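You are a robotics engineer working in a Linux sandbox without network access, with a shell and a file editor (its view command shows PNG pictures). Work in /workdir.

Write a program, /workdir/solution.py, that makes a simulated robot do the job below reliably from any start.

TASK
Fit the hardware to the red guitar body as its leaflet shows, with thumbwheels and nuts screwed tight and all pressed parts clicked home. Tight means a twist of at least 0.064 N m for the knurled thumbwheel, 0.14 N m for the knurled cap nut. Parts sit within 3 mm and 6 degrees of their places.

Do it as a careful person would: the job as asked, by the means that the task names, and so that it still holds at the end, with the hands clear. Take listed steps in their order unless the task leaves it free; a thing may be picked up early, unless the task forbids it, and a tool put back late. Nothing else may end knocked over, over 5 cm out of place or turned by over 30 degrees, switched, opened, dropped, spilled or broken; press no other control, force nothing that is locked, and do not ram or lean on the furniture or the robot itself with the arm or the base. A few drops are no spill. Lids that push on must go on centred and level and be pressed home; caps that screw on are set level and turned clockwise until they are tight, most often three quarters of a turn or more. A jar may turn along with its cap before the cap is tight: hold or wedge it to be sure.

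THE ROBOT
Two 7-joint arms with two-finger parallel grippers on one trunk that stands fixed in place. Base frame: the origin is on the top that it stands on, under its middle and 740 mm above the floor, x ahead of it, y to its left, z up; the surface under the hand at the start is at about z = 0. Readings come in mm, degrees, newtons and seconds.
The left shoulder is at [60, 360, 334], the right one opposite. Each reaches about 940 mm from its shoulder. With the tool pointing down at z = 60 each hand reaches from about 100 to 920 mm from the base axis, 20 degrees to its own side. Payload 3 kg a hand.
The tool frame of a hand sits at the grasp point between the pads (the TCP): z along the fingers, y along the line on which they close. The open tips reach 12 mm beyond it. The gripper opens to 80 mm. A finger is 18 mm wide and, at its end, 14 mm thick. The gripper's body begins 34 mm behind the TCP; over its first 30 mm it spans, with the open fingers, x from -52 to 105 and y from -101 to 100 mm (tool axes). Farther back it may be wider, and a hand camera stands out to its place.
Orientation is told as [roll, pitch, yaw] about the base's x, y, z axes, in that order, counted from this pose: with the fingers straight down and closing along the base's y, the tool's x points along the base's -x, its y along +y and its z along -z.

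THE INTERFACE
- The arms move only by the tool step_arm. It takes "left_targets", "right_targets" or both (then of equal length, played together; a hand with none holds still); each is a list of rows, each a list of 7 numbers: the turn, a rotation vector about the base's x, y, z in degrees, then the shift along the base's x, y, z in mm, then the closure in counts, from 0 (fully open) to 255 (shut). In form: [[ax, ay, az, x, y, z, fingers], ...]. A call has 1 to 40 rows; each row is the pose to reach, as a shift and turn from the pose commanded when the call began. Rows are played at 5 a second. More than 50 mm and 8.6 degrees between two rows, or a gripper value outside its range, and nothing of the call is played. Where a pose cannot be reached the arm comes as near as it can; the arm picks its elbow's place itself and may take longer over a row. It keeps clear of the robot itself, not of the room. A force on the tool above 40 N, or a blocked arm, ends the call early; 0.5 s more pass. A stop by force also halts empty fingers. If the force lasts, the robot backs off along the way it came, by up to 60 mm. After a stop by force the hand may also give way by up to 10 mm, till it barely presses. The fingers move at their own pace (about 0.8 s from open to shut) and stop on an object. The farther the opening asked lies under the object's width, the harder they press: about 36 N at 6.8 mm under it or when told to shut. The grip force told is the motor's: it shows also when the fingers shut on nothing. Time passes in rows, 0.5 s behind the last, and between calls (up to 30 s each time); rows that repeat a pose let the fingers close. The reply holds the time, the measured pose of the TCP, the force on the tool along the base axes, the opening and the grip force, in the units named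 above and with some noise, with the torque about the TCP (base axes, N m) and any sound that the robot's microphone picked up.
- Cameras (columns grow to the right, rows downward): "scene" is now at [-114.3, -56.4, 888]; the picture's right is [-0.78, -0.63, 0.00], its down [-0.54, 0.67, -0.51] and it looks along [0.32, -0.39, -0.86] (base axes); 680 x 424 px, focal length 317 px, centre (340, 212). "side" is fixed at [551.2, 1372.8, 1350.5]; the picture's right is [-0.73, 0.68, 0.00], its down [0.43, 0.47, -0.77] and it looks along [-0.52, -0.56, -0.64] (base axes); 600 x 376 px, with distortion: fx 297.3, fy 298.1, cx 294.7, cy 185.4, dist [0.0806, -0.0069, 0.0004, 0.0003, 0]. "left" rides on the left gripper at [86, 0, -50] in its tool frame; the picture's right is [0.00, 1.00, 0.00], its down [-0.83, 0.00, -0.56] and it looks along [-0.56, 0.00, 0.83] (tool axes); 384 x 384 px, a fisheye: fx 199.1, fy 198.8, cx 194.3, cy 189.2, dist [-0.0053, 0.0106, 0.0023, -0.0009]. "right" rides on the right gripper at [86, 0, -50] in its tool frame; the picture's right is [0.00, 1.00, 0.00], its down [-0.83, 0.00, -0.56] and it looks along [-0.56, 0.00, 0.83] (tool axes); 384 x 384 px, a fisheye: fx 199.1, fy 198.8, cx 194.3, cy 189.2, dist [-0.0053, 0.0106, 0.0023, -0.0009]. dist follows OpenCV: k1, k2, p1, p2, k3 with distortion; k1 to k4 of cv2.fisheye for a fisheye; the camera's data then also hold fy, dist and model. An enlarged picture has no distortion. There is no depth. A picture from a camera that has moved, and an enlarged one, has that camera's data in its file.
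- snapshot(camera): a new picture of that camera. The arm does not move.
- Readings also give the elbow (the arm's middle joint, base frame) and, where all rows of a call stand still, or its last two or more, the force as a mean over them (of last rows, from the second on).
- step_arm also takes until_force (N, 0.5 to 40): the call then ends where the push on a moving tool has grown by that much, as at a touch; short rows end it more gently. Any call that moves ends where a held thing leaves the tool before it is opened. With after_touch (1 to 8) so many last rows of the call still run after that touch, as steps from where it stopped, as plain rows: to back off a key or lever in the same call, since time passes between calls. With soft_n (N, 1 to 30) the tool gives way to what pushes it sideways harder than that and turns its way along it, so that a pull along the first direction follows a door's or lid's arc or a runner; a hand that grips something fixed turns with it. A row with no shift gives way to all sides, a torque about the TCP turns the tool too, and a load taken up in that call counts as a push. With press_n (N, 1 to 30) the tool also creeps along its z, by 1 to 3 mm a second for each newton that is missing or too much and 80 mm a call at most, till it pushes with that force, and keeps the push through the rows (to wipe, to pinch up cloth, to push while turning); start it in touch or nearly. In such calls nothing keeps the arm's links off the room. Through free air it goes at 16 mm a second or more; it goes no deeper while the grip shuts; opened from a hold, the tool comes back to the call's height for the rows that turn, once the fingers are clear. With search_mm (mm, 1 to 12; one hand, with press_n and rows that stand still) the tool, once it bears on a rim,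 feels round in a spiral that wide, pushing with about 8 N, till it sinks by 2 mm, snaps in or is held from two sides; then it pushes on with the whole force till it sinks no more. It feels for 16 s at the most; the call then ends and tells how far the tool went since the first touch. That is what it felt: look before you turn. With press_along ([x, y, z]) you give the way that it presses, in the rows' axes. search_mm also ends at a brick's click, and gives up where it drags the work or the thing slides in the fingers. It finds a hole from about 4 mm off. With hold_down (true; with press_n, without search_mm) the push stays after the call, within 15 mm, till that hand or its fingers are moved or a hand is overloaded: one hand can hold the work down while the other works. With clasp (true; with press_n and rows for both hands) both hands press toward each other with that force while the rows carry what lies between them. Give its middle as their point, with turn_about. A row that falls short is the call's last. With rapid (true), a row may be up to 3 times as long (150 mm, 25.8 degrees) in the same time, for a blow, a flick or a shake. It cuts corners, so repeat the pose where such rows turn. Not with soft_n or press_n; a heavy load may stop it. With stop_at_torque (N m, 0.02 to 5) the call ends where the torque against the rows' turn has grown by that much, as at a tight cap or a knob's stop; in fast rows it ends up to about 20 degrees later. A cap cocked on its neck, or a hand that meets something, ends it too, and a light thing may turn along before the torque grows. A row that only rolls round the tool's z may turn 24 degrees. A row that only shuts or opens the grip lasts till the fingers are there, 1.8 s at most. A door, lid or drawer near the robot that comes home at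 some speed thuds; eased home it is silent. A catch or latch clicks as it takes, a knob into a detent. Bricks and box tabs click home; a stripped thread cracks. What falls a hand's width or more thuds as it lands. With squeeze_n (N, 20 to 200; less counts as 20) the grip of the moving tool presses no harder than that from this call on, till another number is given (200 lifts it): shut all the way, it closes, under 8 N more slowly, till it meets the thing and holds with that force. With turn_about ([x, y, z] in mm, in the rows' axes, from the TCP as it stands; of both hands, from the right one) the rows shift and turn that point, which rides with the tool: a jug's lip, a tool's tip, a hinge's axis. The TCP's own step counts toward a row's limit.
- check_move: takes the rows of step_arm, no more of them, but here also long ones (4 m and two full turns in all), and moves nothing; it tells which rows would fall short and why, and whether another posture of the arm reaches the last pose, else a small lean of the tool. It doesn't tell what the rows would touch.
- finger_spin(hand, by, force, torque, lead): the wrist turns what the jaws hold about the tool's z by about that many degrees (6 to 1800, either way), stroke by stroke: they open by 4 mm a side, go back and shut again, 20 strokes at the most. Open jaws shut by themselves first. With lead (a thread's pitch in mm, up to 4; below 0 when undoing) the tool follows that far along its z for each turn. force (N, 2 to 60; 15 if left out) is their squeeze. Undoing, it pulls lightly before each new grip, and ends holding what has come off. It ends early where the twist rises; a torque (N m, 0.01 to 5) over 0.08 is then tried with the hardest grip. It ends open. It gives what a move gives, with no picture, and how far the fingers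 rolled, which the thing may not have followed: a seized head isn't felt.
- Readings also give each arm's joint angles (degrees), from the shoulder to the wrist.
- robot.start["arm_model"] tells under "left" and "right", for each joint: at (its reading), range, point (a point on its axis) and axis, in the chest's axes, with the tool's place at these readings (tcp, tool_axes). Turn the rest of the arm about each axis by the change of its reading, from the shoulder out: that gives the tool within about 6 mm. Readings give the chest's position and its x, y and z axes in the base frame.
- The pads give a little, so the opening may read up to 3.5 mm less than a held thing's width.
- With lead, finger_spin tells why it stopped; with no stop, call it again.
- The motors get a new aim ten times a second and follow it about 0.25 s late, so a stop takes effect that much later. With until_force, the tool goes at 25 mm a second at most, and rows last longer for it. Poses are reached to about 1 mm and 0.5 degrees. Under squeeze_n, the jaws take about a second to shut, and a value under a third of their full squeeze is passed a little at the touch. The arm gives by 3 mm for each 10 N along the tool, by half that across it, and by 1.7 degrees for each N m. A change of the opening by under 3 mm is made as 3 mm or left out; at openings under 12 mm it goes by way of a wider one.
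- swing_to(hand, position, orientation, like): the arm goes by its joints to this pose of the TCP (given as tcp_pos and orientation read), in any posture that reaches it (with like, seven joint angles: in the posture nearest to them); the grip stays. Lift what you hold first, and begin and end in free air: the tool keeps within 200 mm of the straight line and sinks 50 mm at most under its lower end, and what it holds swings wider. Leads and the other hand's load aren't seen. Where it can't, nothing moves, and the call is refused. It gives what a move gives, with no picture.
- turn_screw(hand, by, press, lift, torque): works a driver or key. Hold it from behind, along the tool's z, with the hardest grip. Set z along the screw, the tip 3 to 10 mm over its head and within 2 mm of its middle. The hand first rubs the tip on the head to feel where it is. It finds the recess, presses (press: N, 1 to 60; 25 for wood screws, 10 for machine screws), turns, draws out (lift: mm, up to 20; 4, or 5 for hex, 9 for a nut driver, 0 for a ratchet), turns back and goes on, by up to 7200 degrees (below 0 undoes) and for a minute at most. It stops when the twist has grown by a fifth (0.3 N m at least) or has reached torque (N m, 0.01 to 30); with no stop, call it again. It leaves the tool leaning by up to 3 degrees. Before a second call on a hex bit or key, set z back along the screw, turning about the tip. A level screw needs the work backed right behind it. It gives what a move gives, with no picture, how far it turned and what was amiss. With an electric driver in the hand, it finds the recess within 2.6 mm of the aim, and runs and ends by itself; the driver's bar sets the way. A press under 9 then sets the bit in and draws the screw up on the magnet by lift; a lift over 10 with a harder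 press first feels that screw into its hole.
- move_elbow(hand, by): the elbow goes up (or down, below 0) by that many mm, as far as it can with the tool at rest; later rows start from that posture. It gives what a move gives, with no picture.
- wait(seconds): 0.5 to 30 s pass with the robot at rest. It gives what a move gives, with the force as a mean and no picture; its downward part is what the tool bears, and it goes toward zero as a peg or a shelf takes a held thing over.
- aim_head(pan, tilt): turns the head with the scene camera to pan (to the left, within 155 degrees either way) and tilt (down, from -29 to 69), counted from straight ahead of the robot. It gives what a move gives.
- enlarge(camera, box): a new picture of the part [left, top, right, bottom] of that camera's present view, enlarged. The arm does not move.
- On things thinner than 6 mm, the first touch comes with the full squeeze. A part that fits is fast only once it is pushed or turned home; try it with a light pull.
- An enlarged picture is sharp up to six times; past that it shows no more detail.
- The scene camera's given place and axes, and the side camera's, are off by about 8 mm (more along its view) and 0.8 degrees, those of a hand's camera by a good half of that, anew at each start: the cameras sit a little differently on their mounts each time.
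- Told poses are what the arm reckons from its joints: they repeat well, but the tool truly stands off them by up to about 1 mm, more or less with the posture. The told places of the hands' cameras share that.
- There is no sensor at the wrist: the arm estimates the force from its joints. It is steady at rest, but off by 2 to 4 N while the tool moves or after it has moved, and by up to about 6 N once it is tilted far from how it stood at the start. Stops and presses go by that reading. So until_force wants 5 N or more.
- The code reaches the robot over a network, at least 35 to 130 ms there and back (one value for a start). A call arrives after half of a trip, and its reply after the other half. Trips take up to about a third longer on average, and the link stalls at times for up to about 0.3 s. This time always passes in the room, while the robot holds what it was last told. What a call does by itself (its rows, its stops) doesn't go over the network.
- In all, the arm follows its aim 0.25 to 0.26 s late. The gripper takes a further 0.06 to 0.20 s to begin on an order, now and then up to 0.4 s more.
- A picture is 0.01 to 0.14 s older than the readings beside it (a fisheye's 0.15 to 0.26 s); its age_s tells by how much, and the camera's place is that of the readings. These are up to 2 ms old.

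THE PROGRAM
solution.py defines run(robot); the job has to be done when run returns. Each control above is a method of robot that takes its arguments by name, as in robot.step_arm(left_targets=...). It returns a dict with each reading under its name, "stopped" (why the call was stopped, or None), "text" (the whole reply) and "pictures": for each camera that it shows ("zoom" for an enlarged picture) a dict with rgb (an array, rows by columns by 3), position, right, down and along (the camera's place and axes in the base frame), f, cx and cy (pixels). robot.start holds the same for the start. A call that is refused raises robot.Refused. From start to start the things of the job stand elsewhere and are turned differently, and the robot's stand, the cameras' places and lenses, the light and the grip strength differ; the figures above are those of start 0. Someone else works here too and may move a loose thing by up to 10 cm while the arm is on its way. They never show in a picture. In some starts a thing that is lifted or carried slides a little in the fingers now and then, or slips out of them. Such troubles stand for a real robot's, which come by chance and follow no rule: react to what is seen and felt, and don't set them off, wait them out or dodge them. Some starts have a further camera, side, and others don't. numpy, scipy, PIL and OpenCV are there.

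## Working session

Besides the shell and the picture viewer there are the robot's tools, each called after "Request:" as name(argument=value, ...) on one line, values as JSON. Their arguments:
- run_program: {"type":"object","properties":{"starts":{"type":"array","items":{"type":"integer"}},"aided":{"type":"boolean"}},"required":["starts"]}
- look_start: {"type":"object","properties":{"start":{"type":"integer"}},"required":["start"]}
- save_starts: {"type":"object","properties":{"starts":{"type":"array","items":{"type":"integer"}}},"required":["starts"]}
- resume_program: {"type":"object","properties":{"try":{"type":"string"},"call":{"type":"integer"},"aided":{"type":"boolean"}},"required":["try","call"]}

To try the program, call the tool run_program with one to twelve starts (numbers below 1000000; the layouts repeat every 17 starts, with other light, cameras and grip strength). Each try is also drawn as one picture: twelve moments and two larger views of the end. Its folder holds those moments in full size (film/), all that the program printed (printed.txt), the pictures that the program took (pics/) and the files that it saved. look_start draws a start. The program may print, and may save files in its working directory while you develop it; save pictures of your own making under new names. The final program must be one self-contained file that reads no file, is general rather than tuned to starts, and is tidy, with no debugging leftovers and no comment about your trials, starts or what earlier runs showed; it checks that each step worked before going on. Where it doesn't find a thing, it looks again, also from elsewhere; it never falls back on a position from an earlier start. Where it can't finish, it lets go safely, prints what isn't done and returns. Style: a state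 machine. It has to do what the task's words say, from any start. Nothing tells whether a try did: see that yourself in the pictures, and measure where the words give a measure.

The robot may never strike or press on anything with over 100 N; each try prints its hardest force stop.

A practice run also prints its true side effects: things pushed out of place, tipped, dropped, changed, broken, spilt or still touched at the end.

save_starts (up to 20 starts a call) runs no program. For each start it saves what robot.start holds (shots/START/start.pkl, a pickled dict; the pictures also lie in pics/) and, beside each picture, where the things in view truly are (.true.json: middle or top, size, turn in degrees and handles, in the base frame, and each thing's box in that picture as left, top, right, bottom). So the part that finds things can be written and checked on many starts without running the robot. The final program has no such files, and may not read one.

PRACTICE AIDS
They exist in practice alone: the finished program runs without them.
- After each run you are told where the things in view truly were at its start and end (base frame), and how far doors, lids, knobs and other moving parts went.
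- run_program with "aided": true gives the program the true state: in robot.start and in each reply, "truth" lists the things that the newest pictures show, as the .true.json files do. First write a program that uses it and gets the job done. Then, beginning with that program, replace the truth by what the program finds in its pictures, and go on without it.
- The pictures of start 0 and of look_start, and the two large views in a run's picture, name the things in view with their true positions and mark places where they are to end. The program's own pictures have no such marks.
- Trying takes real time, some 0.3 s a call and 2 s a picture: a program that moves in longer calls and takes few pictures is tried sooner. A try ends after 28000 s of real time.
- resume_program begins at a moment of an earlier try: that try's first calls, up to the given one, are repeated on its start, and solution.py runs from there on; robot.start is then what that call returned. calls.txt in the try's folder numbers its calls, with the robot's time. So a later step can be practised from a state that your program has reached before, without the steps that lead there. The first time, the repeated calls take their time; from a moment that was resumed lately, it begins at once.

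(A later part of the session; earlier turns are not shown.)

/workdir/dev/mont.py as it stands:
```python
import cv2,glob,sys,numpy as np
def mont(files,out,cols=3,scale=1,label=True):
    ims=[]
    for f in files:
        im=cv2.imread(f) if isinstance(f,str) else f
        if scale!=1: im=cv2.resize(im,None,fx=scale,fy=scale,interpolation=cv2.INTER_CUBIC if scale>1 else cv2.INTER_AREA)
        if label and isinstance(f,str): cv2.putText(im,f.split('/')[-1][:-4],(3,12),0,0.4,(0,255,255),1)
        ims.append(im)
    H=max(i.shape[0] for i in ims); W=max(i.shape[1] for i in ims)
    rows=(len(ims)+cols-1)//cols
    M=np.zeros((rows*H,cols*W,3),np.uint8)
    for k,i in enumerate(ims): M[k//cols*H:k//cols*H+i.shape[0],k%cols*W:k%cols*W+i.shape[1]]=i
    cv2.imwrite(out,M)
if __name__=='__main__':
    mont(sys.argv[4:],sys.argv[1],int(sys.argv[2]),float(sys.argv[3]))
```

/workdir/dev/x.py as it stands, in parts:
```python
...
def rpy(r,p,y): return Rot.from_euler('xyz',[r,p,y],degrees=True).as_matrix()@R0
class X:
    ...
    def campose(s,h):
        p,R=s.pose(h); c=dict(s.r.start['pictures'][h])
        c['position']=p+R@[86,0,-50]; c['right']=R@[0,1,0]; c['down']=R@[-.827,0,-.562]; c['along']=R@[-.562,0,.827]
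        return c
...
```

View /workdir/pics/a.png

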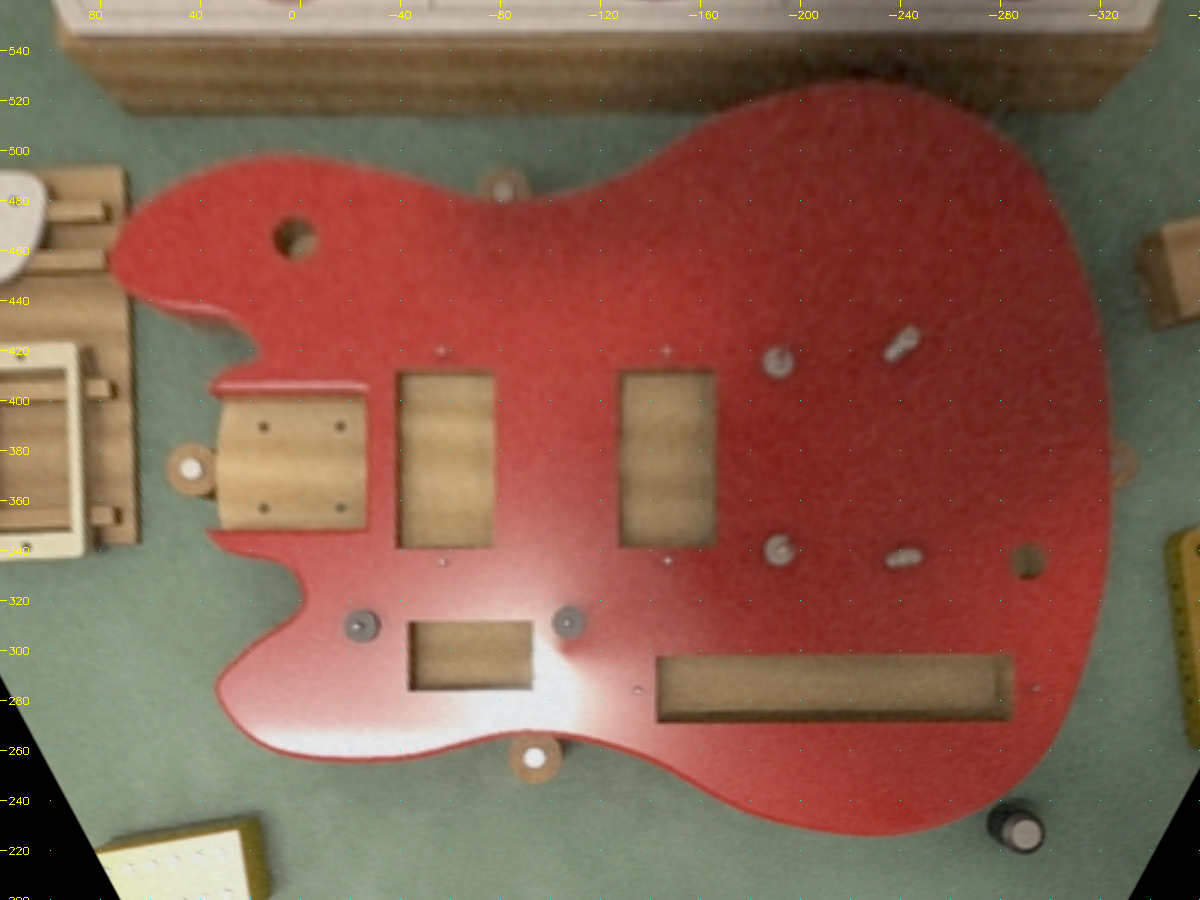

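```bash
cd /workdir; cat > dev/ef.py <<'E'
import numpy as np, cv2
from scipy.spatial.transform import Rotation as Rot
from scipy.optimize import least_squares
class View:
    def __init__(s,pic,mount=np.zeros(6)):
        s.pic=pic; s.rgb=pic['rgb']; s.f=pic['f']; s.c=np.array([pic['cx'],pic['cy']])
        A=np.array([pic['right'],pic['down'],pic['along']]).T
        U,_,V=np.linalg.svd(A); s.R0=U@V; s.p0=np.array(pic['position'],float); s.set(mount)
    def set(s,m):
        s.R=s.R0@Rot.from_rotvec(np.radians(m[3:])).as_matrix(); s.p=s.p0+s.R0@m[:3]
    def project(s,P):
        Q=(P-s.p)@s.R
        return s.f*Q[...,:2]/np.maximum(Q[...,2:],1e-3)+s.c
    def hit(s,u,z):
        d=np.c_[(np.atleast_2d(u)-s.c)/s.f,np.ones(len(np.atleast_2d(u)))]@s.R.T
        return s.p+d*((z-s.p[2])/d[:,2:])
def sample(img,u):
    sh=u.shape[:-1]; m=u.reshape(sh[0],-1,2).astype(np.float32)
    return cv2.remap(img,m[...,0],m[...,1],cv2.INTER_LINEAR,borderMode=cv2.BORDER_REPLICATE).reshape(*sh,-1)
def edges(img,u,n,reach,signed):
    k=np.arange(-reach-1,reach+1.01,0.5); t=np.c_[-n[:,1],n[:,0]]
    pr=sum(sample(img,u[:,None]+k[None,:,None]*n[:,None]+a*t[:,None]) for a in (-1.5,0,1.5))/3
    g=pr[:,4:]-pr[:,:-4]; k=k[2:-2]
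    g=g[...,0] if signed else np.linalg.norm(g,axis=2)
    i=np.argmax(g*np.exp(-.5*(k/reach)**2*0.7),1); r=np.arange(len(u)); ok=(i>0)&(i<len(k)-1); i=np.clip(i,1,len(k)-2)
    a,b,c=g[r,i-1],g[r,i],g[r,i+1]; d=np.clip(.5*(a-c)/np.minimum(a-2*b+c,-1e-6),-1,1)
    return k[i]+.5*d, np.where(ok,b,0)
def rect(cx,cy,w,h,n=10):
    t=np.linspace(-.42,.42,n); o=np.ones(n)*.5; z=0*o
    P=np.r_[np.c_[o*w,t*h],np.c_[-o*w,t*h],np.c_[t*w,o*h],np.c_[t*w,-o*h]]+[cx,cy]
    N=np.r_[np.c_[z+1,z],np.c_[z-1,z],np.c_[z,z+1],np.c_[z,z-1]]
    return P,N
def circ(cx,cy,r,n=24):
    a=np.arange(n)*2*np.pi/n; N=np.c_[np.cos(a),np.sin(a)]
    return N*r+[cx,cy],N
def measure(v,img,P,N,reach,signed):
    T=np.c_[-N[:,1],N[:,0],0*N[:,0]]; u=v.project(P); t=v.project(P+.1*T)-u; t/=np.linalg.norm(t,axis=1)[:,None]+1e-12
    n=np.c_[t[:,1],-t[:,0]]; n*=np.sign(((v.project(P+.1*np.c_[N,0*N[:,0]])-u)*n).sum(1))[:,None]
    ok=((u>reach+2)&(u<np.array(img.shape[1::-1])-reach-3)).all(1)
    u=np.clip(u,-10,1000)
    d,g=edges(img,u,n,reach,signed)
    return u+d[:,None]*n,n,g*ok
E
cat > dev/gfit.py <<'E'
import sys,pickle; sys.path.insert(0,'/workdir/dev')
from ef import *
from mont import mont
D=[d for d in pickle.load(open('runs/009_start2/D.pkl','rb')) if d['tag']=='g']
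V=[View(d['pic']) for d in D]
I=[cv2.GaussianBlur((v.rgb.astype(np.float32)@np.float32([1,-2,1])),(0,0),1.0) for v in V]
def model(g):
    S=[rect(*g[0:4]),rect(*g[4:8]),rect(*g[8:12]),rect(*g[12:16],n=20),circ(*g[16:19]),circ(*g[19:22])]
    P=np.vstack([s[0] for s in S]); N=np.vstack([s[1] for s in S])
    c,s=np.cos(np.radians(g[22])),np.sin(np.radians(g[22])); R=np.array([[c,-s],[s,c]]); o=np.array([376,-147])
    return np.c_[(P-o)@R.T+o,np.full(len(P),45.)],N@R.T
x=np.r_[np.zeros(6),376,-58,71,39,376,-147,71,39,298,-68,28,50,285,-214,27,142,465,2,8,335,-291,7,0]
for mm in (10,8,5,3,2,1,0,0):
    P,N=model(x[6:]); M=[]
    for v,img in zip(V,I):
        v.set(x[:6]); sc=v.f/np.linalg.norm(P.mean(0)-v.p)
        M.append(measure(v,img,P,N,max(3,round(mm*sc)),True))
    def res(x,split=False):
        P,N=model(x[6:]); out=[]
        for v,(q,n,g) in zip(V,M):
            v.set(x[:6]); ok=g>6
            out.append((((v.project(P)-q)*n).sum(1))[ok])
        return out if split else np.r_[np.concatenate(out),x[:3]/5]
    x=least_squares(res,x,loss='cauchy',f_scale=max(.7,mm/2)).x
    print(mm,np.median(abs(res(x))),x[:6].round(2))
print(x[6:22].reshape(4,4).round(2),x[22:].round(2))
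print([round(np.median(abs(r)),2) if len(r) else None for r in res(x,True)])
P,N=model(x[6:])
for v,(q,n,g) in zip(V,M):
    ok=g>6
    r=least_squares(lambda d:(((v.project(P+[d[0],d[1],0])-q)*n).sum(1))[ok],[0,0],loss='cauchy'); print(ok.sum(),r.x.round(2),np.median(abs(r.fun)).round(2))
np.save('dev/g.npy',x)
E
python3 dev/gfit.py
```

```text
10 0.23402660526545654 [ 0.19 -1.43  3.85 -0.52 -0.15  0.28]
8 0.2220456472606287 [ 0.21 -1.41  3.87 -0.51 -0.16  0.29]
5 0.21604548244076613 [ 0.21 -1.46  3.89 -0.53 -0.16  0.3 ]
3 0.2131540913899087 [ 0.21 -1.47  3.9  -0.53 -0.16  0.3 ]
2 0.2079213905844198 [ 0.22 -1.46  3.91 -0.53 -0.17  0.3 ]
1 0.20224196691341711 [ 0.24 -1.47  3.89 -0.53 -0.17  0.3 ]
0 0.19951574901410915 [ 0.24 -1.47  3.89 -0.53 -0.17  0.3 ]
0 0.203888401051326 [ 0.24 -1.47  3.89 -0.53 -0.17  0.3 ]
[[ 380.11  -58.56   71.36   39.41]
 [ 380.04 -146.66   71.39   39.36]
 [ 302.13  -68.52   27.87   49.92]
 [ 288.21 -212.46   26.87  141.59]] [ 4.6805e+02  3.3000e-01  8.6900e+00  3.3805e+02 -2.8936e+02  7.1600e+00
 -1.0000e-02]
[np.float64(0.3), np.float64(0.14), np.float64(0.21), np.float64(0.13), np.float64(0.17), np.float64(0.23), np.float64(0.32), np.float64(0.4), np.float64(0.28), np.float64(0.33), np.float64(0.21), np.float64(0.38), np.float64(0.63), np.float64(0.22), np.float64(0.11), np.float64(0.27), np.float64(0.17), np.float64(0.24)]
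233 [0.44 0.17] 0.19
225 [ 0.03 -0.03] 0.15
238 [ 0.3  -0.06] 0.13
239 [-0.08  0.14] 0.11
248 [0.03 0.27] 0.16
59 [ 0.04 -0.09] 0.21
55 [-0.07  0.14] 0.13
67 [0.21 0.23] 0.16
65 [-0.04 -0.25] 0.25
65 [-0.06 -0.16] 0.13
95 [0.05 0.04] 0.21
55 [-0.11  0.24] 0.31
31 [0.15 0.28] 0.26
37 [ 0.11 -0.08] 0.19
73 [ 0.02 -0.06] 0.09
78 [-0.16 -0.08] 0.19
64 [-0.1  -0.01] 0.15
31 [-0.03 -0.11] 0.27
```

```bash
cd /workdir; cat > dev/pins.py <<'E'
import sys,pickle; sys.path.insert(0,'/workdir/dev')
from ef import *
from mont import mont
D=[d for d in pickle.load(open('runs/009_start2/D.pkl','rb')) if d['tag'] in('g','posts','spacer')]
m=np.load('dev/g.npy')[:6]
V=[View(d['pic'],m) for d in D][5:]
I=[cv2.GaussianBlur(v.rgb.astype(np.float32),(0,0),1.0) for v in V]
def fitc(c,mm=(1.5,1,.6,.4),free=(0,1,2,3)):
    c=np.array(c,float)
    def mod(c):
        P,N=circ(c[0],c[1],c[3]); return np.c_[P,np.full(len(P),c[2])],N
    for r in mm:
        P,N=mod(c); M=[measure(v,img,P,N,max(2,round(r*v.f/np.linalg.norm(P[0]-v.p))),False) for v,img in zip(V,I)]
        def res(d):
            k=c.copy(); k[list(free)]=d; P,N=mod(k)
            return np.concatenate([(((v.project(P)-q)*n).sum(1))[g>5] for v,(q,n,g) in zip(V,M)])
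        o=least_squares(res,c[list(free)],loss='cauchy',f_scale=.6); c[list(free)]=o.x
    print(c.round(2),'rel',(c[:2]-[380.06,-146.6]).round(2),np.median(abs(o.fun)).round(2),len(o.fun)); return c
def crops(x,y,circles,half=14,zc=55,n=8):
    out=[]
    for v in V:
        P=np.array([x,y,zc]); u=v.project(P); s=v.f/((P-v.p)@v.R[:,2])
        if (u<10).any() or (u>374).any(): continue
        k=95/(half*s); A=np.array([[k,0,95-k*u[0]],[0,k,95-k*u[1]]])
        im=cv2.warpAffine((255*(v.rgb[...,::-1]/255.)**.6).astype(np.uint8),A,(190,190),flags=cv2.INTER_CUBIC)
        for z,r in circles:
            for p in v.project(np.c_[circ(x,y,r,12)[0],np.full(12,z)]):
                q=np.round(A@[*p,1]).astype(int)
                if (q>=0).all() and (q<190).all(): im[q[1],q[0]]=(255,255,0)
        out.append((s,im))
    out=[i for s,i in sorted(out,key=lambda t:-t[0])][:n]
    return out+[np.zeros((190,190,3),np.uint8)]*(n-len(out))
if __name__=='__main__':
    for c in [(417,-190.5,48,5.5),(343,-190.5,48,5.5),(313,-26.5,51,6.5),(314,-107,51,6.5)]: fitc(c)
    mont(crops(417,-190.6,[(48,5.5),(56,2.5),(68,1)])+crops(343,-190.6,[(48,5.5),(56,2.5),(68,1)])+crops(421,-234.6,[(45,3),(70,2)])+crops(339,-234.6,[(45,3),(70,2)])+crops(422,-146.6,[(45,1.2),(51,.6)],7,48)+crops(288.1,-133.6,[(45,1.2),(51,.6)],7,48)+crops(288.1,-291.6,[(45,1.2),(51,.6)],7,48),'pics/a.png',8)
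E
python3 dev/pins.py
```

```text
[ 416.93 -190.66   48.36    5.55] rel [ 36.87 -44.06] 0.41 166
[ 343.05 -190.68   48.21    5.55] rel [-37.01 -44.08] 0.41 200
[314.11 -26.6   50.16   6.55] rel [-65.95 120.  ] 0.39 108
[ 315.02 -107.71   50.04    6.49] rel [-65.04  38.89] 0.3 153
```

View /workdir/pics/a.png

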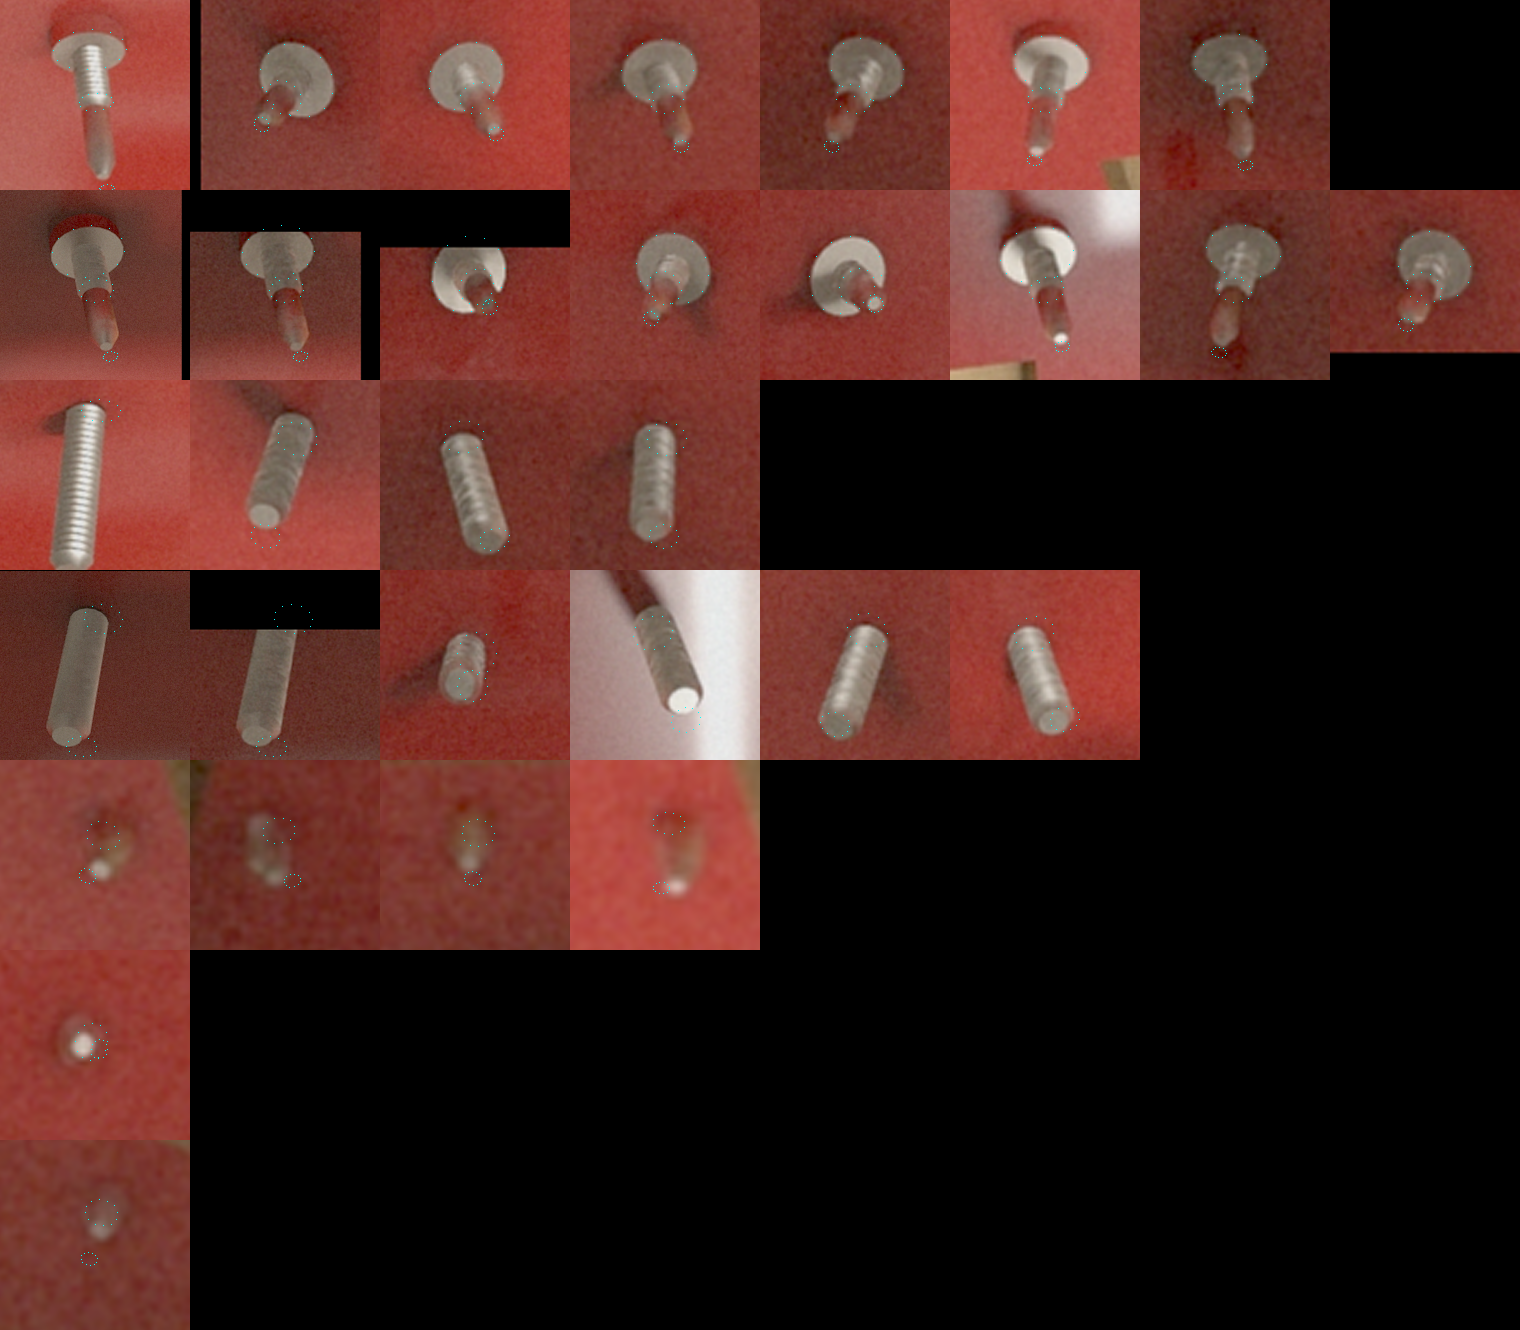

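```bash
cd /workdir
cat > dev/kin.py <<'E'
import numpy as np
from scipy.spatial.transform import Rotation as Rot
def skew(a): return np.array([[0,-a[2],a[1]],[a[2],0,-a[0]],[-a[1],a[0],0]])
class Kin:
    def __init__(s,start,h):
        m=start['arm_model'][h]; C=np.array(start['chest axes']).T; o=np.array(start['chest position'])
        s.q0=np.array(m['at']); s.lim=np.array(m['range']); s.pt=np.array(m['point'])@C.T+o; s.ax=np.array(m['axis'])@C.T
        s.ax/=np.linalg.norm(s.ax,axis=1)[:,None]
        s.tcp=C@m['tcp']+o; U,_,V=np.linalg.svd(C@np.array(m['tool_axes']).T); s.R=U@V
        s.K=np.array([skew(a) for a in s.ax]); s.K2=s.K@s.K
    def frames(s,q):
        a=np.radians(np.atleast_2d(q)-s.q0); n=len(a)
        r=np.eye(3)+np.sin(a)[...,None,None]*s.K+(1-np.cos(a))[...,None,None]*s.K2
        R=np.tile(np.eye(3),(n,1,1)); t=np.zeros((n,3)); Rs=[];ts=[]
        for j in range(7):
            t=t+np.einsum('nij,nj->ni',R,s.pt[j]-r[:,j]@s.pt[j]); R=R@r[:,j]; Rs.append(R); ts.append(t)
        return np.stack(Rs,1),np.stack(ts,1)
    def fk(s,q):
        R,t=s.frames(q); return R[:,6]@s.tcp+t[:,6],R[:,6]@s.R
    def ik(s,q,p,Rg,it=40,margin=3):
        q=np.atleast_2d(q).astype(float).copy()
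        for _ in range(it):
            R,t=s.frames(q); P=R[:,6]@s.tcp+t[:,6]; ax=np.einsum('njab,jb->nja',R,s.ax); pt=np.einsum('njab,jb->nja',R,s.pt)+t
            e=np.c_[(p-P)/200,Rot.from_matrix(Rg@np.swapaxes(R[:,6]@s.R,1,2)).as_rotvec()]
            J=np.concatenate([np.cross(ax,P[:,None]-pt)/200,ax],2)
            d=np.einsum('nja,na->nj',J,np.linalg.solve(np.swapaxes(J,1,2)@J+1e-3*np.eye(6),e[...,None])[...,0])
            d*=np.minimum(1,.4/np.abs(d).max(1,keepdims=True).clip(1e-9))
            q=np.clip(q+np.degrees(d),s.lim[:,0]+margin,s.lim[:,1]-margin)
        return q,np.linalg.norm(e,axis=1)*200
E
python3 - <<'E'
import sys,pickle; sys.path.insert(0,'dev')
from kin import *; from x import rpy
st=pickle.load(open('shots/2/start.pkl','rb')); k=Kin(st,'right')
D=pickle.load(open('runs/009_start2/D.pkl','rb'))
for d in D[::2]:
    s=d['st']; p,R=k.fk(s['right_joint angles']); print((p[0]-s['right_tcp_pos']).round(1), np.degrees(Rot.from_matrix(R[0]@rpy(*s['right_orientation']).T).as_rotvec()).round(2), np.degrees(Rot.from_matrix(R[0]@np.array([[0,1,0],[-.8269,0,-.5623],[-.5623,0,.8269]]).T@np.array([d['pic'][a] for a in('right','down','along')])).as_rotvec()).round(2))
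R,t=k.frames(np.zeros(7)); print((np.einsum('jab,jb->ja',R[0],k.pt)+t[0]).round(1),np.einsum('jab,jb->ja',R[0],k.ax).round(3),k.fk(np.zeros(7)))
k=Kin(st,'left');R,t=k.frames(np.zeros(7)); print((np.einsum('jab,jb->ja',R[0],k.pt)+t[0]).round(1),np.einsum('jab,jb->ja',R[0],k.ax).round(3),k.fk(np.zeros(7)))
E
cat > solution.py <<'E'
import sys,os,time,pickle
sys.path.insert(0,'/workdir/dev')
from x import *
def run(robot):
    r=robot.swing_to(hand='right',position=[230,30,450],orientation=[90,-36.87,0]); print(r['stopped'],r['text'])
E
```

```text
[0.  0.3 0.4] [ 0.03 -0.05 -0.05] [-0.13 -0.04  0.02]
[-0.5 -0.3 -0.5] [-0.1   0.1   0.01] [-0.16  0.08  0.02]
[ 0.1 -0.6  0.2] [-0.06 -0.1  -0.09] [-0.19 -0.07 -0.02]
[-0.   0.2  0.1] [ 0.1  -0.02  0.02] [-0.08 -0.    0.04]
[-0.4  0.8  0.1] [0.   0.01 0.2 ] [-0.18 -0.03  0.2 ]
[-0.1  0.3  0.2] [ 0.02 -0.04 -0.09] [-0.12 -0.01 -0.02]
[-0.8 -0.  -0.5] [ 0.04  0.13 -0.13] [-0.11  0.1  -0.06]
[-0.5 -0.1 -0.1] [0.   0.02 0.04] [-0.16  0.03  0.06]
[-0.1 -0.2 -0.3] [-0.05 -0.01  0.08] [-0.14 -0.01  0.06]
[-0.5 -0.  -0.3] [-0.05  0.    0.06] [-0.17  0.02  0.08]
[-0.5 -0.  -0.3] [-0.05  0.    0.06] [-0.17  0.02  0.08]
[-0.6 -0.  -0.4] [-0.06  0.01  0.04] [-0.18  0.02  0.07]
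[-0.3 -0.1 -0.5] [0.03 0.06 0.04] [-0.13  0.04  0.05]
[-0.4  0.  -0.1] [-0.07  0.01  0.02] [-0.3   0.31 -0.04]
[-0.2  0.2  0.8] [ 0.07 -0.08  0.04] [113.26  74.01  13.57]
[-0.1 -0.2  0.8] [ 0.1  -0.02 -0.01] [123.3   99.7  -32.14]
[ 0.3 -0.3 -0.7] [-0.07  0.05 -0.11] [123.54 100.81 -35.63]
[[  59.8 -360.   333.9]
 [  59.8 -360.   333.9]
 [  59.9 -360.   649.9]
 [ 142.4 -360.   650. ]
 [  59.9 -360.  1034.1]
 [  59.9 -360.  1034.1]
 [ -28.  -359.9 1141.1]] [[ 0.  0.  1.]
 [-0.  1.  0.]
 [ 0. -0.  1.]
 [-0.  1. -0.]
 [ 0.  0.  1.]
 [ 0.  1. -0.]
 [ 0.  0.  1.]] (array([[ -28.02503827, -359.93050507, 1241.06968492]]), array([[[ 9.99999992e-01, -5.38544885e-05,  1.16490177e-04],
        [ 5.38471126e-05,  9.99999997e-01,  6.33203805e-05],
        [-1.16493587e-04, -6.33141073e-05,  9.99999991e-01]]]))
[[  59.8  360.   333.9]
 [  59.8  360.   333.9]
 [  59.8  360.   649.9]
 [ 142.3  360.   650. ]
 [  59.9  359.9 1034. ]
 [  59.9  359.9 1034. ]
 [ -28.1  359.9 1140.9]] [[ 0.  0. -1.]
 [-0.  1.  0.]
 [-0.  0. -1.]
 [-0.  1.  0.]
 [-0.  0. -1.]
 [-0.  1.  0.]
 [-0. -0. -1.]] (array([[ -28.06551522,  359.91015359, 1240.94247737]]), array([[[ 9.99999989e-01, -1.45091745e-04,  1.34307346e-05],
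        [ 1.45091481e-04,  9.99999989e-01,  1.96143127e-05],
        [-1.34335803e-05, -1.96123638e-05,  1.00000000e+00]]]))
```

Request:
resume_program(try="009_start2", call=88)

```text
start 2: the program ran to its end; ended at 112 s after 1 calls; force stops 0; side effects: none; picture: runs/010_start2/film.png
truly, at the start (base frame, mm): gold pickup middle [203.0, 67.0, 10.0], turned 9.0 degrees; black pickup middle [144.0, -94.0, 10.0], turned 173.0 degrees; preamp battery middle [132.0, 50.0, 9.0], turned -137.0 degrees; guitar bridge middle [115.0, -474.0, 8.0], turned 150.0 degrees; gold tailpiece middle [304.0, -390.0, 7.0], turned 97.0 degrees; cream pickup ring middle [387.0, 212.0, 18.0], turned -88.0 degrees; cream pickup ring middle [389.0, 128.0, 18.0], turned -88.0 degrees; white pickguard middle [484.0, 175.0, 16.0], turned -88.0 degrees; four-pot control panel middle [321.0, -540.0, 15.0], turned -178.0 degrees; black control knob middle [221.0, -304.0, 9.0], turned 152.0 degrees; black control knob middle [565.0, -516.0, 9.0], turned -4.0 degrees; black control knob middle [505.0, -306.0, 9.0], turned 44.0 degrees; black control knob middle [556.0, -463.0, 9.0], turned 38.0 degrees; toggle switch middle [115.0, -248.0, 19.0], turned -108.0 degrees; orange switch cap middle [492.0, -489.0, 31.0], turned -77.0 degrees; gold output jack middle [256.0, -444.0, 13.0], turned -15.0 degrees
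truly, at the end (base frame, mm): gold pickup middle [203.0, 67.0, 10.0], turned 9.0 degrees; black pickup middle [144.0, -94.0, 10.0], turned 173.0 degrees; preamp battery middle [132.0, 50.0, 9.0], turned -137.0 degrees; guitar bridge middle [115.0, -474.0, 8.0], turned 150.0 degrees; gold tailpiece middle [304.0, -390.0, 7.0], turned 97.0 degrees; cream pickup ring middle [387.0, 212.0, 18.0], turned -88.0 degrees; cream pickup ring middle [389.0, 128.0, 18.0], turned -88.0 degrees; white pickguard middle [484.0, 175.0, 16.0], turned -88.0 degrees; four-pot control panel middle [321.0, -540.0, 15.0], turned -178.0 degrees; black control knob middle [221.0, -304.0, 9.0], turned 152.0 degrees; black control knob middle [565.0, -516.0, 9.0], turned -4.0 degrees; black control knob middle [556.0, -463.0, 9.0], turned 38.0 degrees; toggle switch middle [115.0, -248.0, 19.0], turned -108.0 degrees; orange switch cap middle [492.0, -489.0, 31.0], turned -77.0 degrees; gold output jack middle [256.0, -444.0, 13.0], turned -15.0 degrees; knurled thumbwheel middle [399.0, -418.0, 4.0], turned 13.0 degrees
stopped (right hand): the arm was blocked (forearm on something outside); the commanded pose is now the measured one clock: 111.8
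left_tcp_pos: [435.0, 399.3, 354.0]
left_orientation: [0.0, 0.0, 0.0]
left_ft_force: [0.7, -0.6, -0.2]
left_wrist_torque: [0.14, -0.09, -0.24]
left_finger_gap: 79.9
left_grip_force: 0.2
left_joint angles: [14.4, -33.1, -18.3, 145.9, -10.8, 66.3, 3.4]
left_elbow: [-36.8, 411.8, 642.1]
right_tcp_pos: [230.2, 29.1, 452.8]
right_orientation: [93.4, -83.0, -3.5]
right_ft_force: [-0.2, 3.9, -0.1]
right_wrist_torque: [-0.35, -0.21, -0.06]
right_finger_gap: 79.9
right_grip_force: 0.1
right_joint angles: [65.2, -45.6, -5.1, 161.9, 128.2, 36.9, -131.4]
right_elbow: [-4.1, -515.9, 613.8]
the right forearm leant on something, up to 17 N
chest position: [-0.2, -0.0, 333.9]
chest axes: [[1.0, 0.0, 0.0], [0.0, 1.0, -0.0001], [0.0, 0.0001, 1.0]]
head pan, tilt: [-13.7, 63.2]
stops so far: 1
stopped (right hand): the arm was blocked (forearm on something outside); the commanded pose is now the measured one
```

```bash
cd /workdir; cat > dev/sph.py <<'E'
import sys,pickle; sys.path.insert(0,'/workdir/dev')
from kin import *; from x import *; from mont import mont
LINKS=[(0,0,0,50,85),(0,-70,0,50,85),(0,0,0,120,70),
(1,0,0,170,60),(1,0,-20,230,60),(1,0,-55,290,60),(1,0,-72,334,62),
(2,0,72,334,62),(2,0,0,334,60),(2,0,50,385,60),(2,0,20,440,60),(2,0,0,500,60),
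(3,0,0,560,60),(3,40,25,605,60),(3,82,55,650,62),
(4,82,-55,650,62),(4,82,0,650,60),(4,40,-25,695,60),(4,0,0,740,60),
(5,0,0,800,58),(5,0,30,850,50),(5,0,75,900,35),(5,0,85,955,38),(5,0,80,1034,55),(5,0,35,1034,52),
(6,0,-5,1034,52),(6,-44,0,1020,52),(6,-88,0,995,50),(6,-88,0,1045,50),(7,-88,0,1110,46)]
def spheres(k,q):
    R0_,t0=k.frames(np.zeros(7)); R,t=k.frames(q); out=[]
    for j,x,y,z,r in LINKS:
        p=np.array([x+k.pt[0,0],y+k.pt[0,1],z])
        if j: p=R[0,j-1]@(R0_[0,j-1].T@(p-t0[0,j-1]))+t[0,j-1]
        out.append([*p,r])
    return np.array(out)
def draw(c,st,k0):
    im=c['rgb'][...,::-1].copy(); im=cv2.resize(im,None,fx=1,fy=1)
    for h in ('left','right'):
        k=Kin(k0,h); S=spheres(k,st[h+'_joint angles']); u=project(c,S[:,:3]); d=(S[:,:3]-c['position'])@c['along']
        for a,b,r in zip(u,d,S[:,3]):
            if b>50: cv2.circle(im,tuple(np.round(a).astype(int)),int(round(c['f']*r/b)),(255,0,255) if h=='left' else (255,255,0),1)
        p,R=k.fk(st[h+'_joint angles'])
        for lo,hi in (((-32,-102,-100),(32,102,-34)),((70,-17,-68),(105,17,-34))):
            B=np.array([[ (lo,hi)[i][0],(lo,hi)[j][1],(lo,hi)[l][2]] for i in(0,1) for j in(0,1) for l in(0,1)])@R[0].T+p[0]
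            u=np.round(project(c,B)).astype(int)
            for i in range(8):
                for b in (1,2,4):
                    if not i&b: cv2.line(im,tuple(u[i]),tuple(u[i|b]),(0,255,0),1)
    return im
if __name__=='__main__':
    ims=[]
    for s in (2,1,5): st=pickle.load(open(f'shots/{s}/start.pkl','rb')); ims.append(draw(st['pictures']['scene'],st,st))
    st=pickle.load(open(f'shots/2/start.pkl','rb'))
    D=[d for d in pickle.load(open('runs/009_start2/D.pkl','rb')) if d['tag']=='hand']
    for d in (D[0],D[2],D[1]): ims.append(draw(d['pic'],d['st'],st))
    mont(ims,'pics/a.png',2)
E
python3 dev/sph.py
python3 - <<'E'
import re
s=open('/workdir/dev/gfit.py').read()
s=s.replace("v.set(x[:6]); ok","setm(v,x); ok").replace("v.set(x[:6]); sc","setm(v,x); sc").replace("335,-291,7,0]","335,-291,7,0,0,0,0]").replace("def model(g)","def setm(v,x):\n    v.set(x[:6]); v.R=Rot.from_rotvec(np.radians(x[-3:])).as_matrix()@v.R\ndef model(g)").replace("np.save","#")
open('/workdir/dev/gfit2.py','w').write(s)
E
python3 dev/gfit2.py | tail -26
```

```text
0 0.19231885523603906 [ 0.01 -1.59  3.84 -0.56 -1.33  2.08]
0 0.19157445287118308 [ 0.01 -1.59  3.84 -0.56 -1.35  2.12]
[[ 379.82  -59.01   71.31   39.41]
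 [ 379.76 -147.06   71.37   39.29]
 [ 301.87  -68.98   27.84   49.89]
 [ 287.9  -212.96   26.88  141.69]] [ 4.6761e+02 -1.4000e-01  8.7000e+00  3.3784e+02 -2.8984e+02  7.1800e+00
 -3.0000e-02 -1.0000e-01  7.0000e-02  2.1700e+00]
[np.float64(0.25), np.float64(0.22), np.float64(0.23), np.float64(0.11), np.float64(0.13), np.float64(0.2), np.float64(0.33), np.float64(0.33), np.float64(0.26), np.float64(0.31), np.float64(0.21), np.float64(0.14), np.float64(0.61), np.float64(0.28), np.float64(0.13), np.float64(0.21), np.float64(0.2), np.float64(0.27)]
233 [0.32 0.05] 0.2
225 [-0.1  -0.14] 0.18
238 [ 0.12 -0.23] 0.13
239 [-0.06 -0.01] 0.11
248 [-0.14  0.07] 0.11
59 [ 0.01 -0.03] 0.22
55 [-0.02  0.18] 0.13
67 [0.16 0.16] 0.12
65 [-0.06 -0.14] 0.15
65 [-0.07 -0.15] 0.1
95 [ 0.13 -0.02] 0.15
55 [-0.04  0.17] 0.18
30 [0.17 0.25] 0.16
37 [ 0.06 -0.03] 0.32
73 [0.03 0.08] 0.09
78 [-0.09 -0.04] 0.14
64 [-0.07  0.03] 0.16
31 [ 0.02 -0.01] 0.26
```

View /workdir/pics/a.png

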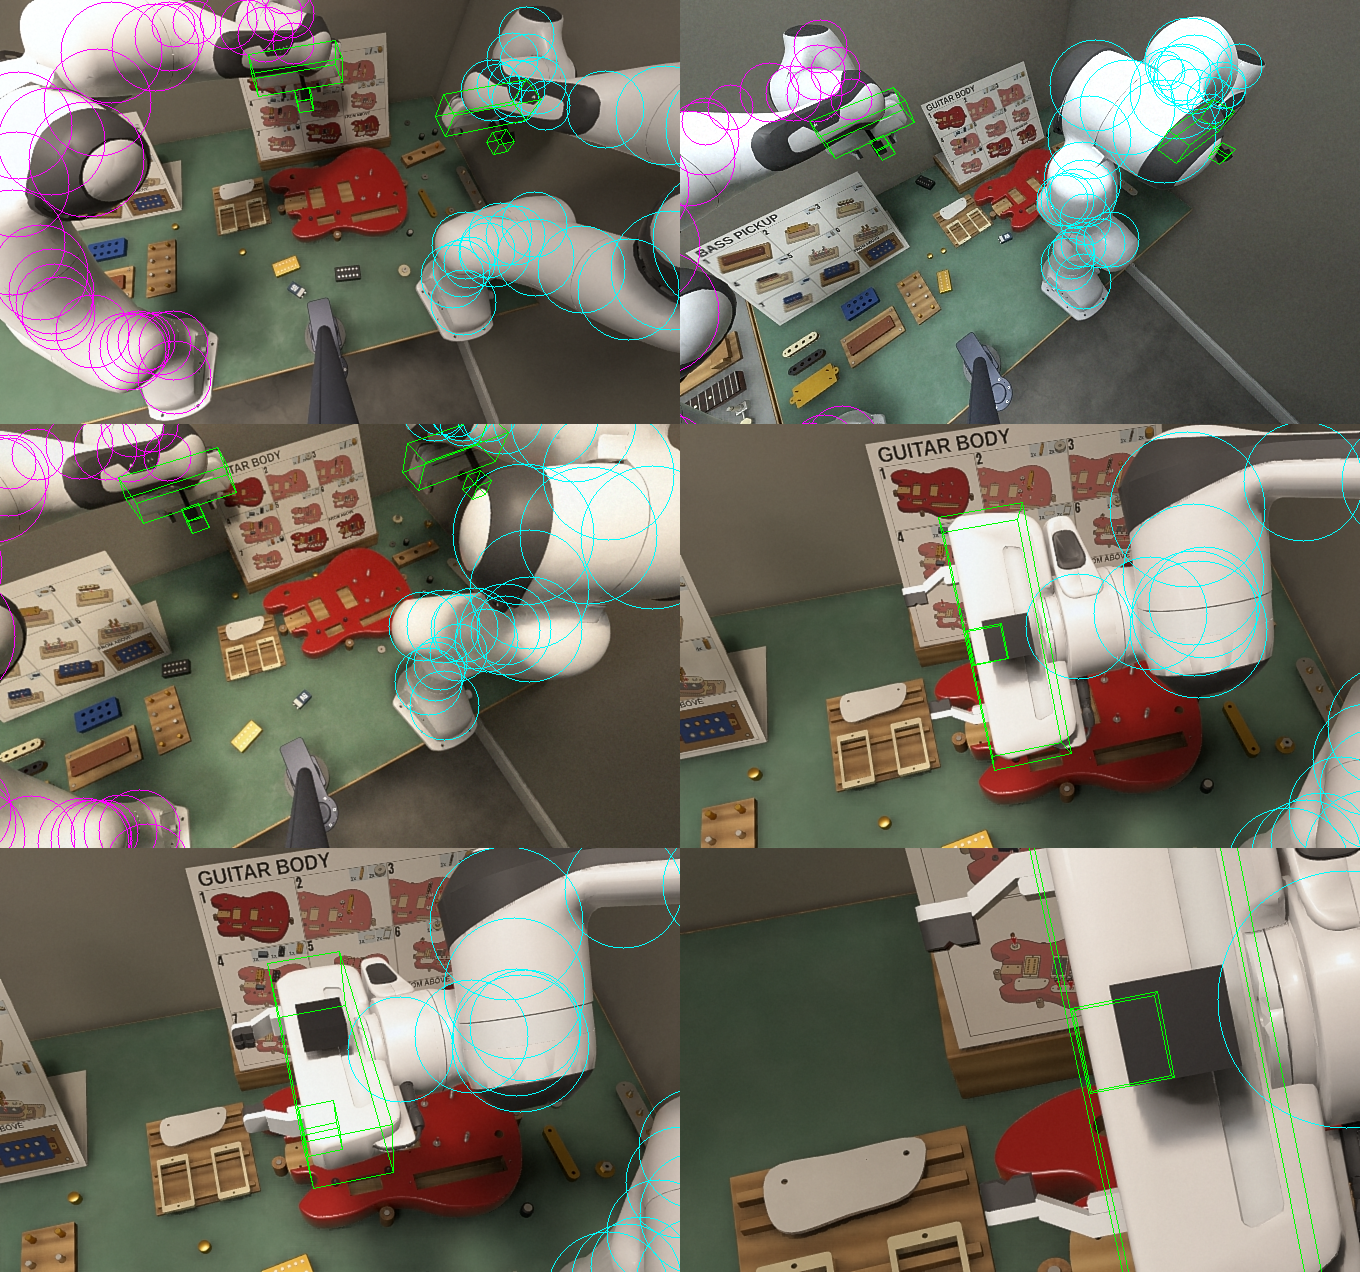

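```bash
cd /workdir; sed -i 's/y+k.pt\[0,1\]/-y+k.pt[0,1]/' dev/sph.py; sed -i 's/for s in (2,1,5)/for s in (2,1,5,11)/; s/for d in (D\[0\],D\[2\],D\[1\])/for d in (D[0],D[2])/' dev/sph.py; python3 dev/sph.py
```

```text
(no output)
```

View /workdir/pics/a.png

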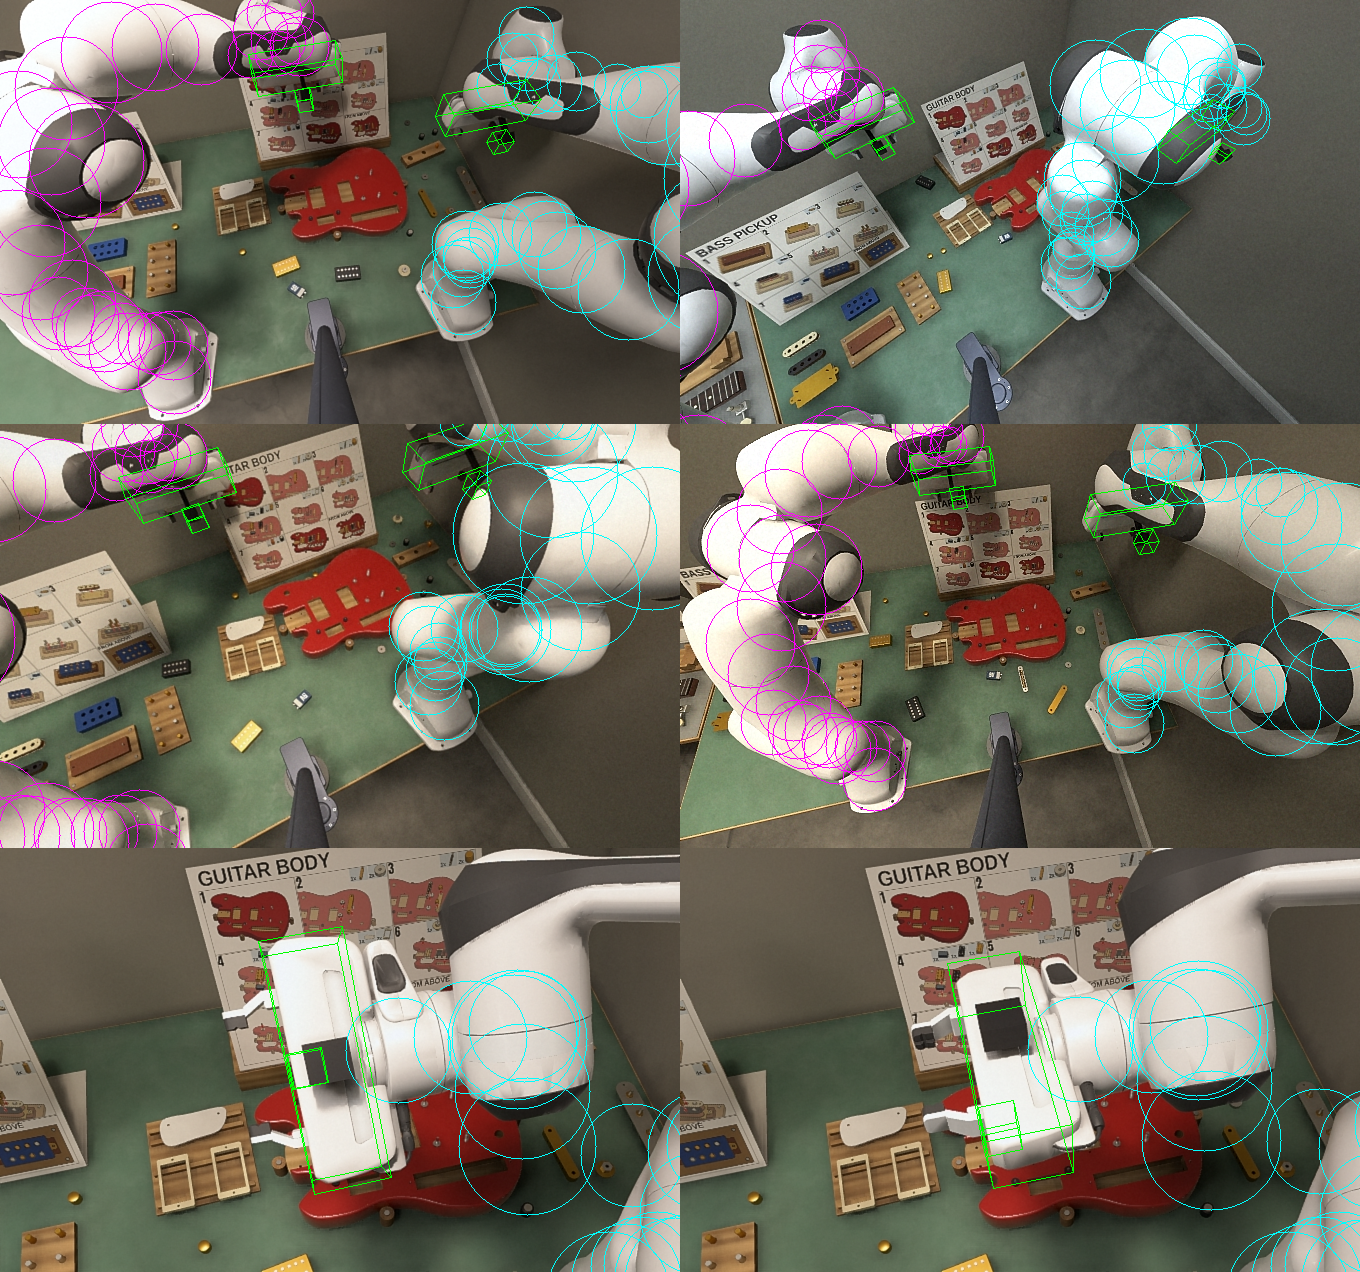

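```bash
cd /workdir; sed -i 's/-y+k.pt\[0,1\]/SG*y+k.pt[0,1]/; s/^def spheres/SG=1\ndef spheres/' dev/sph.py; python3 - <<'E'
import sys; sys.path.insert(0,'dev')
import sph; from sph import *
ims=[]
for s,cam in ((2,'scene'),(3,'scene'),(5,'side')):
  for sg in (1,-1):
    sph.SG=sg
    st=pickle.load(open(f'shots/{s}/start.pkl','rb')); c=dict(st['pictures'][cam])
    if s!=2:
        x0,y0=(10,40) if s==3 else (0,20)
        c['rgb']=cv2.resize(c['rgb'][y0:y0+212,x0:x0+340],None,fx=2,fy=2,interpolation=cv2.INTER_CUBIC); c['f']*=2; c['fy']=c['f']; c['cx']=(c['cx']-x0)*2; c['cy']=(c['cy']-y0)*2
    ims.append(draw(c,st,st))
mont(ims,'pics/a.png',2)
E
```

```text
(no output)
```

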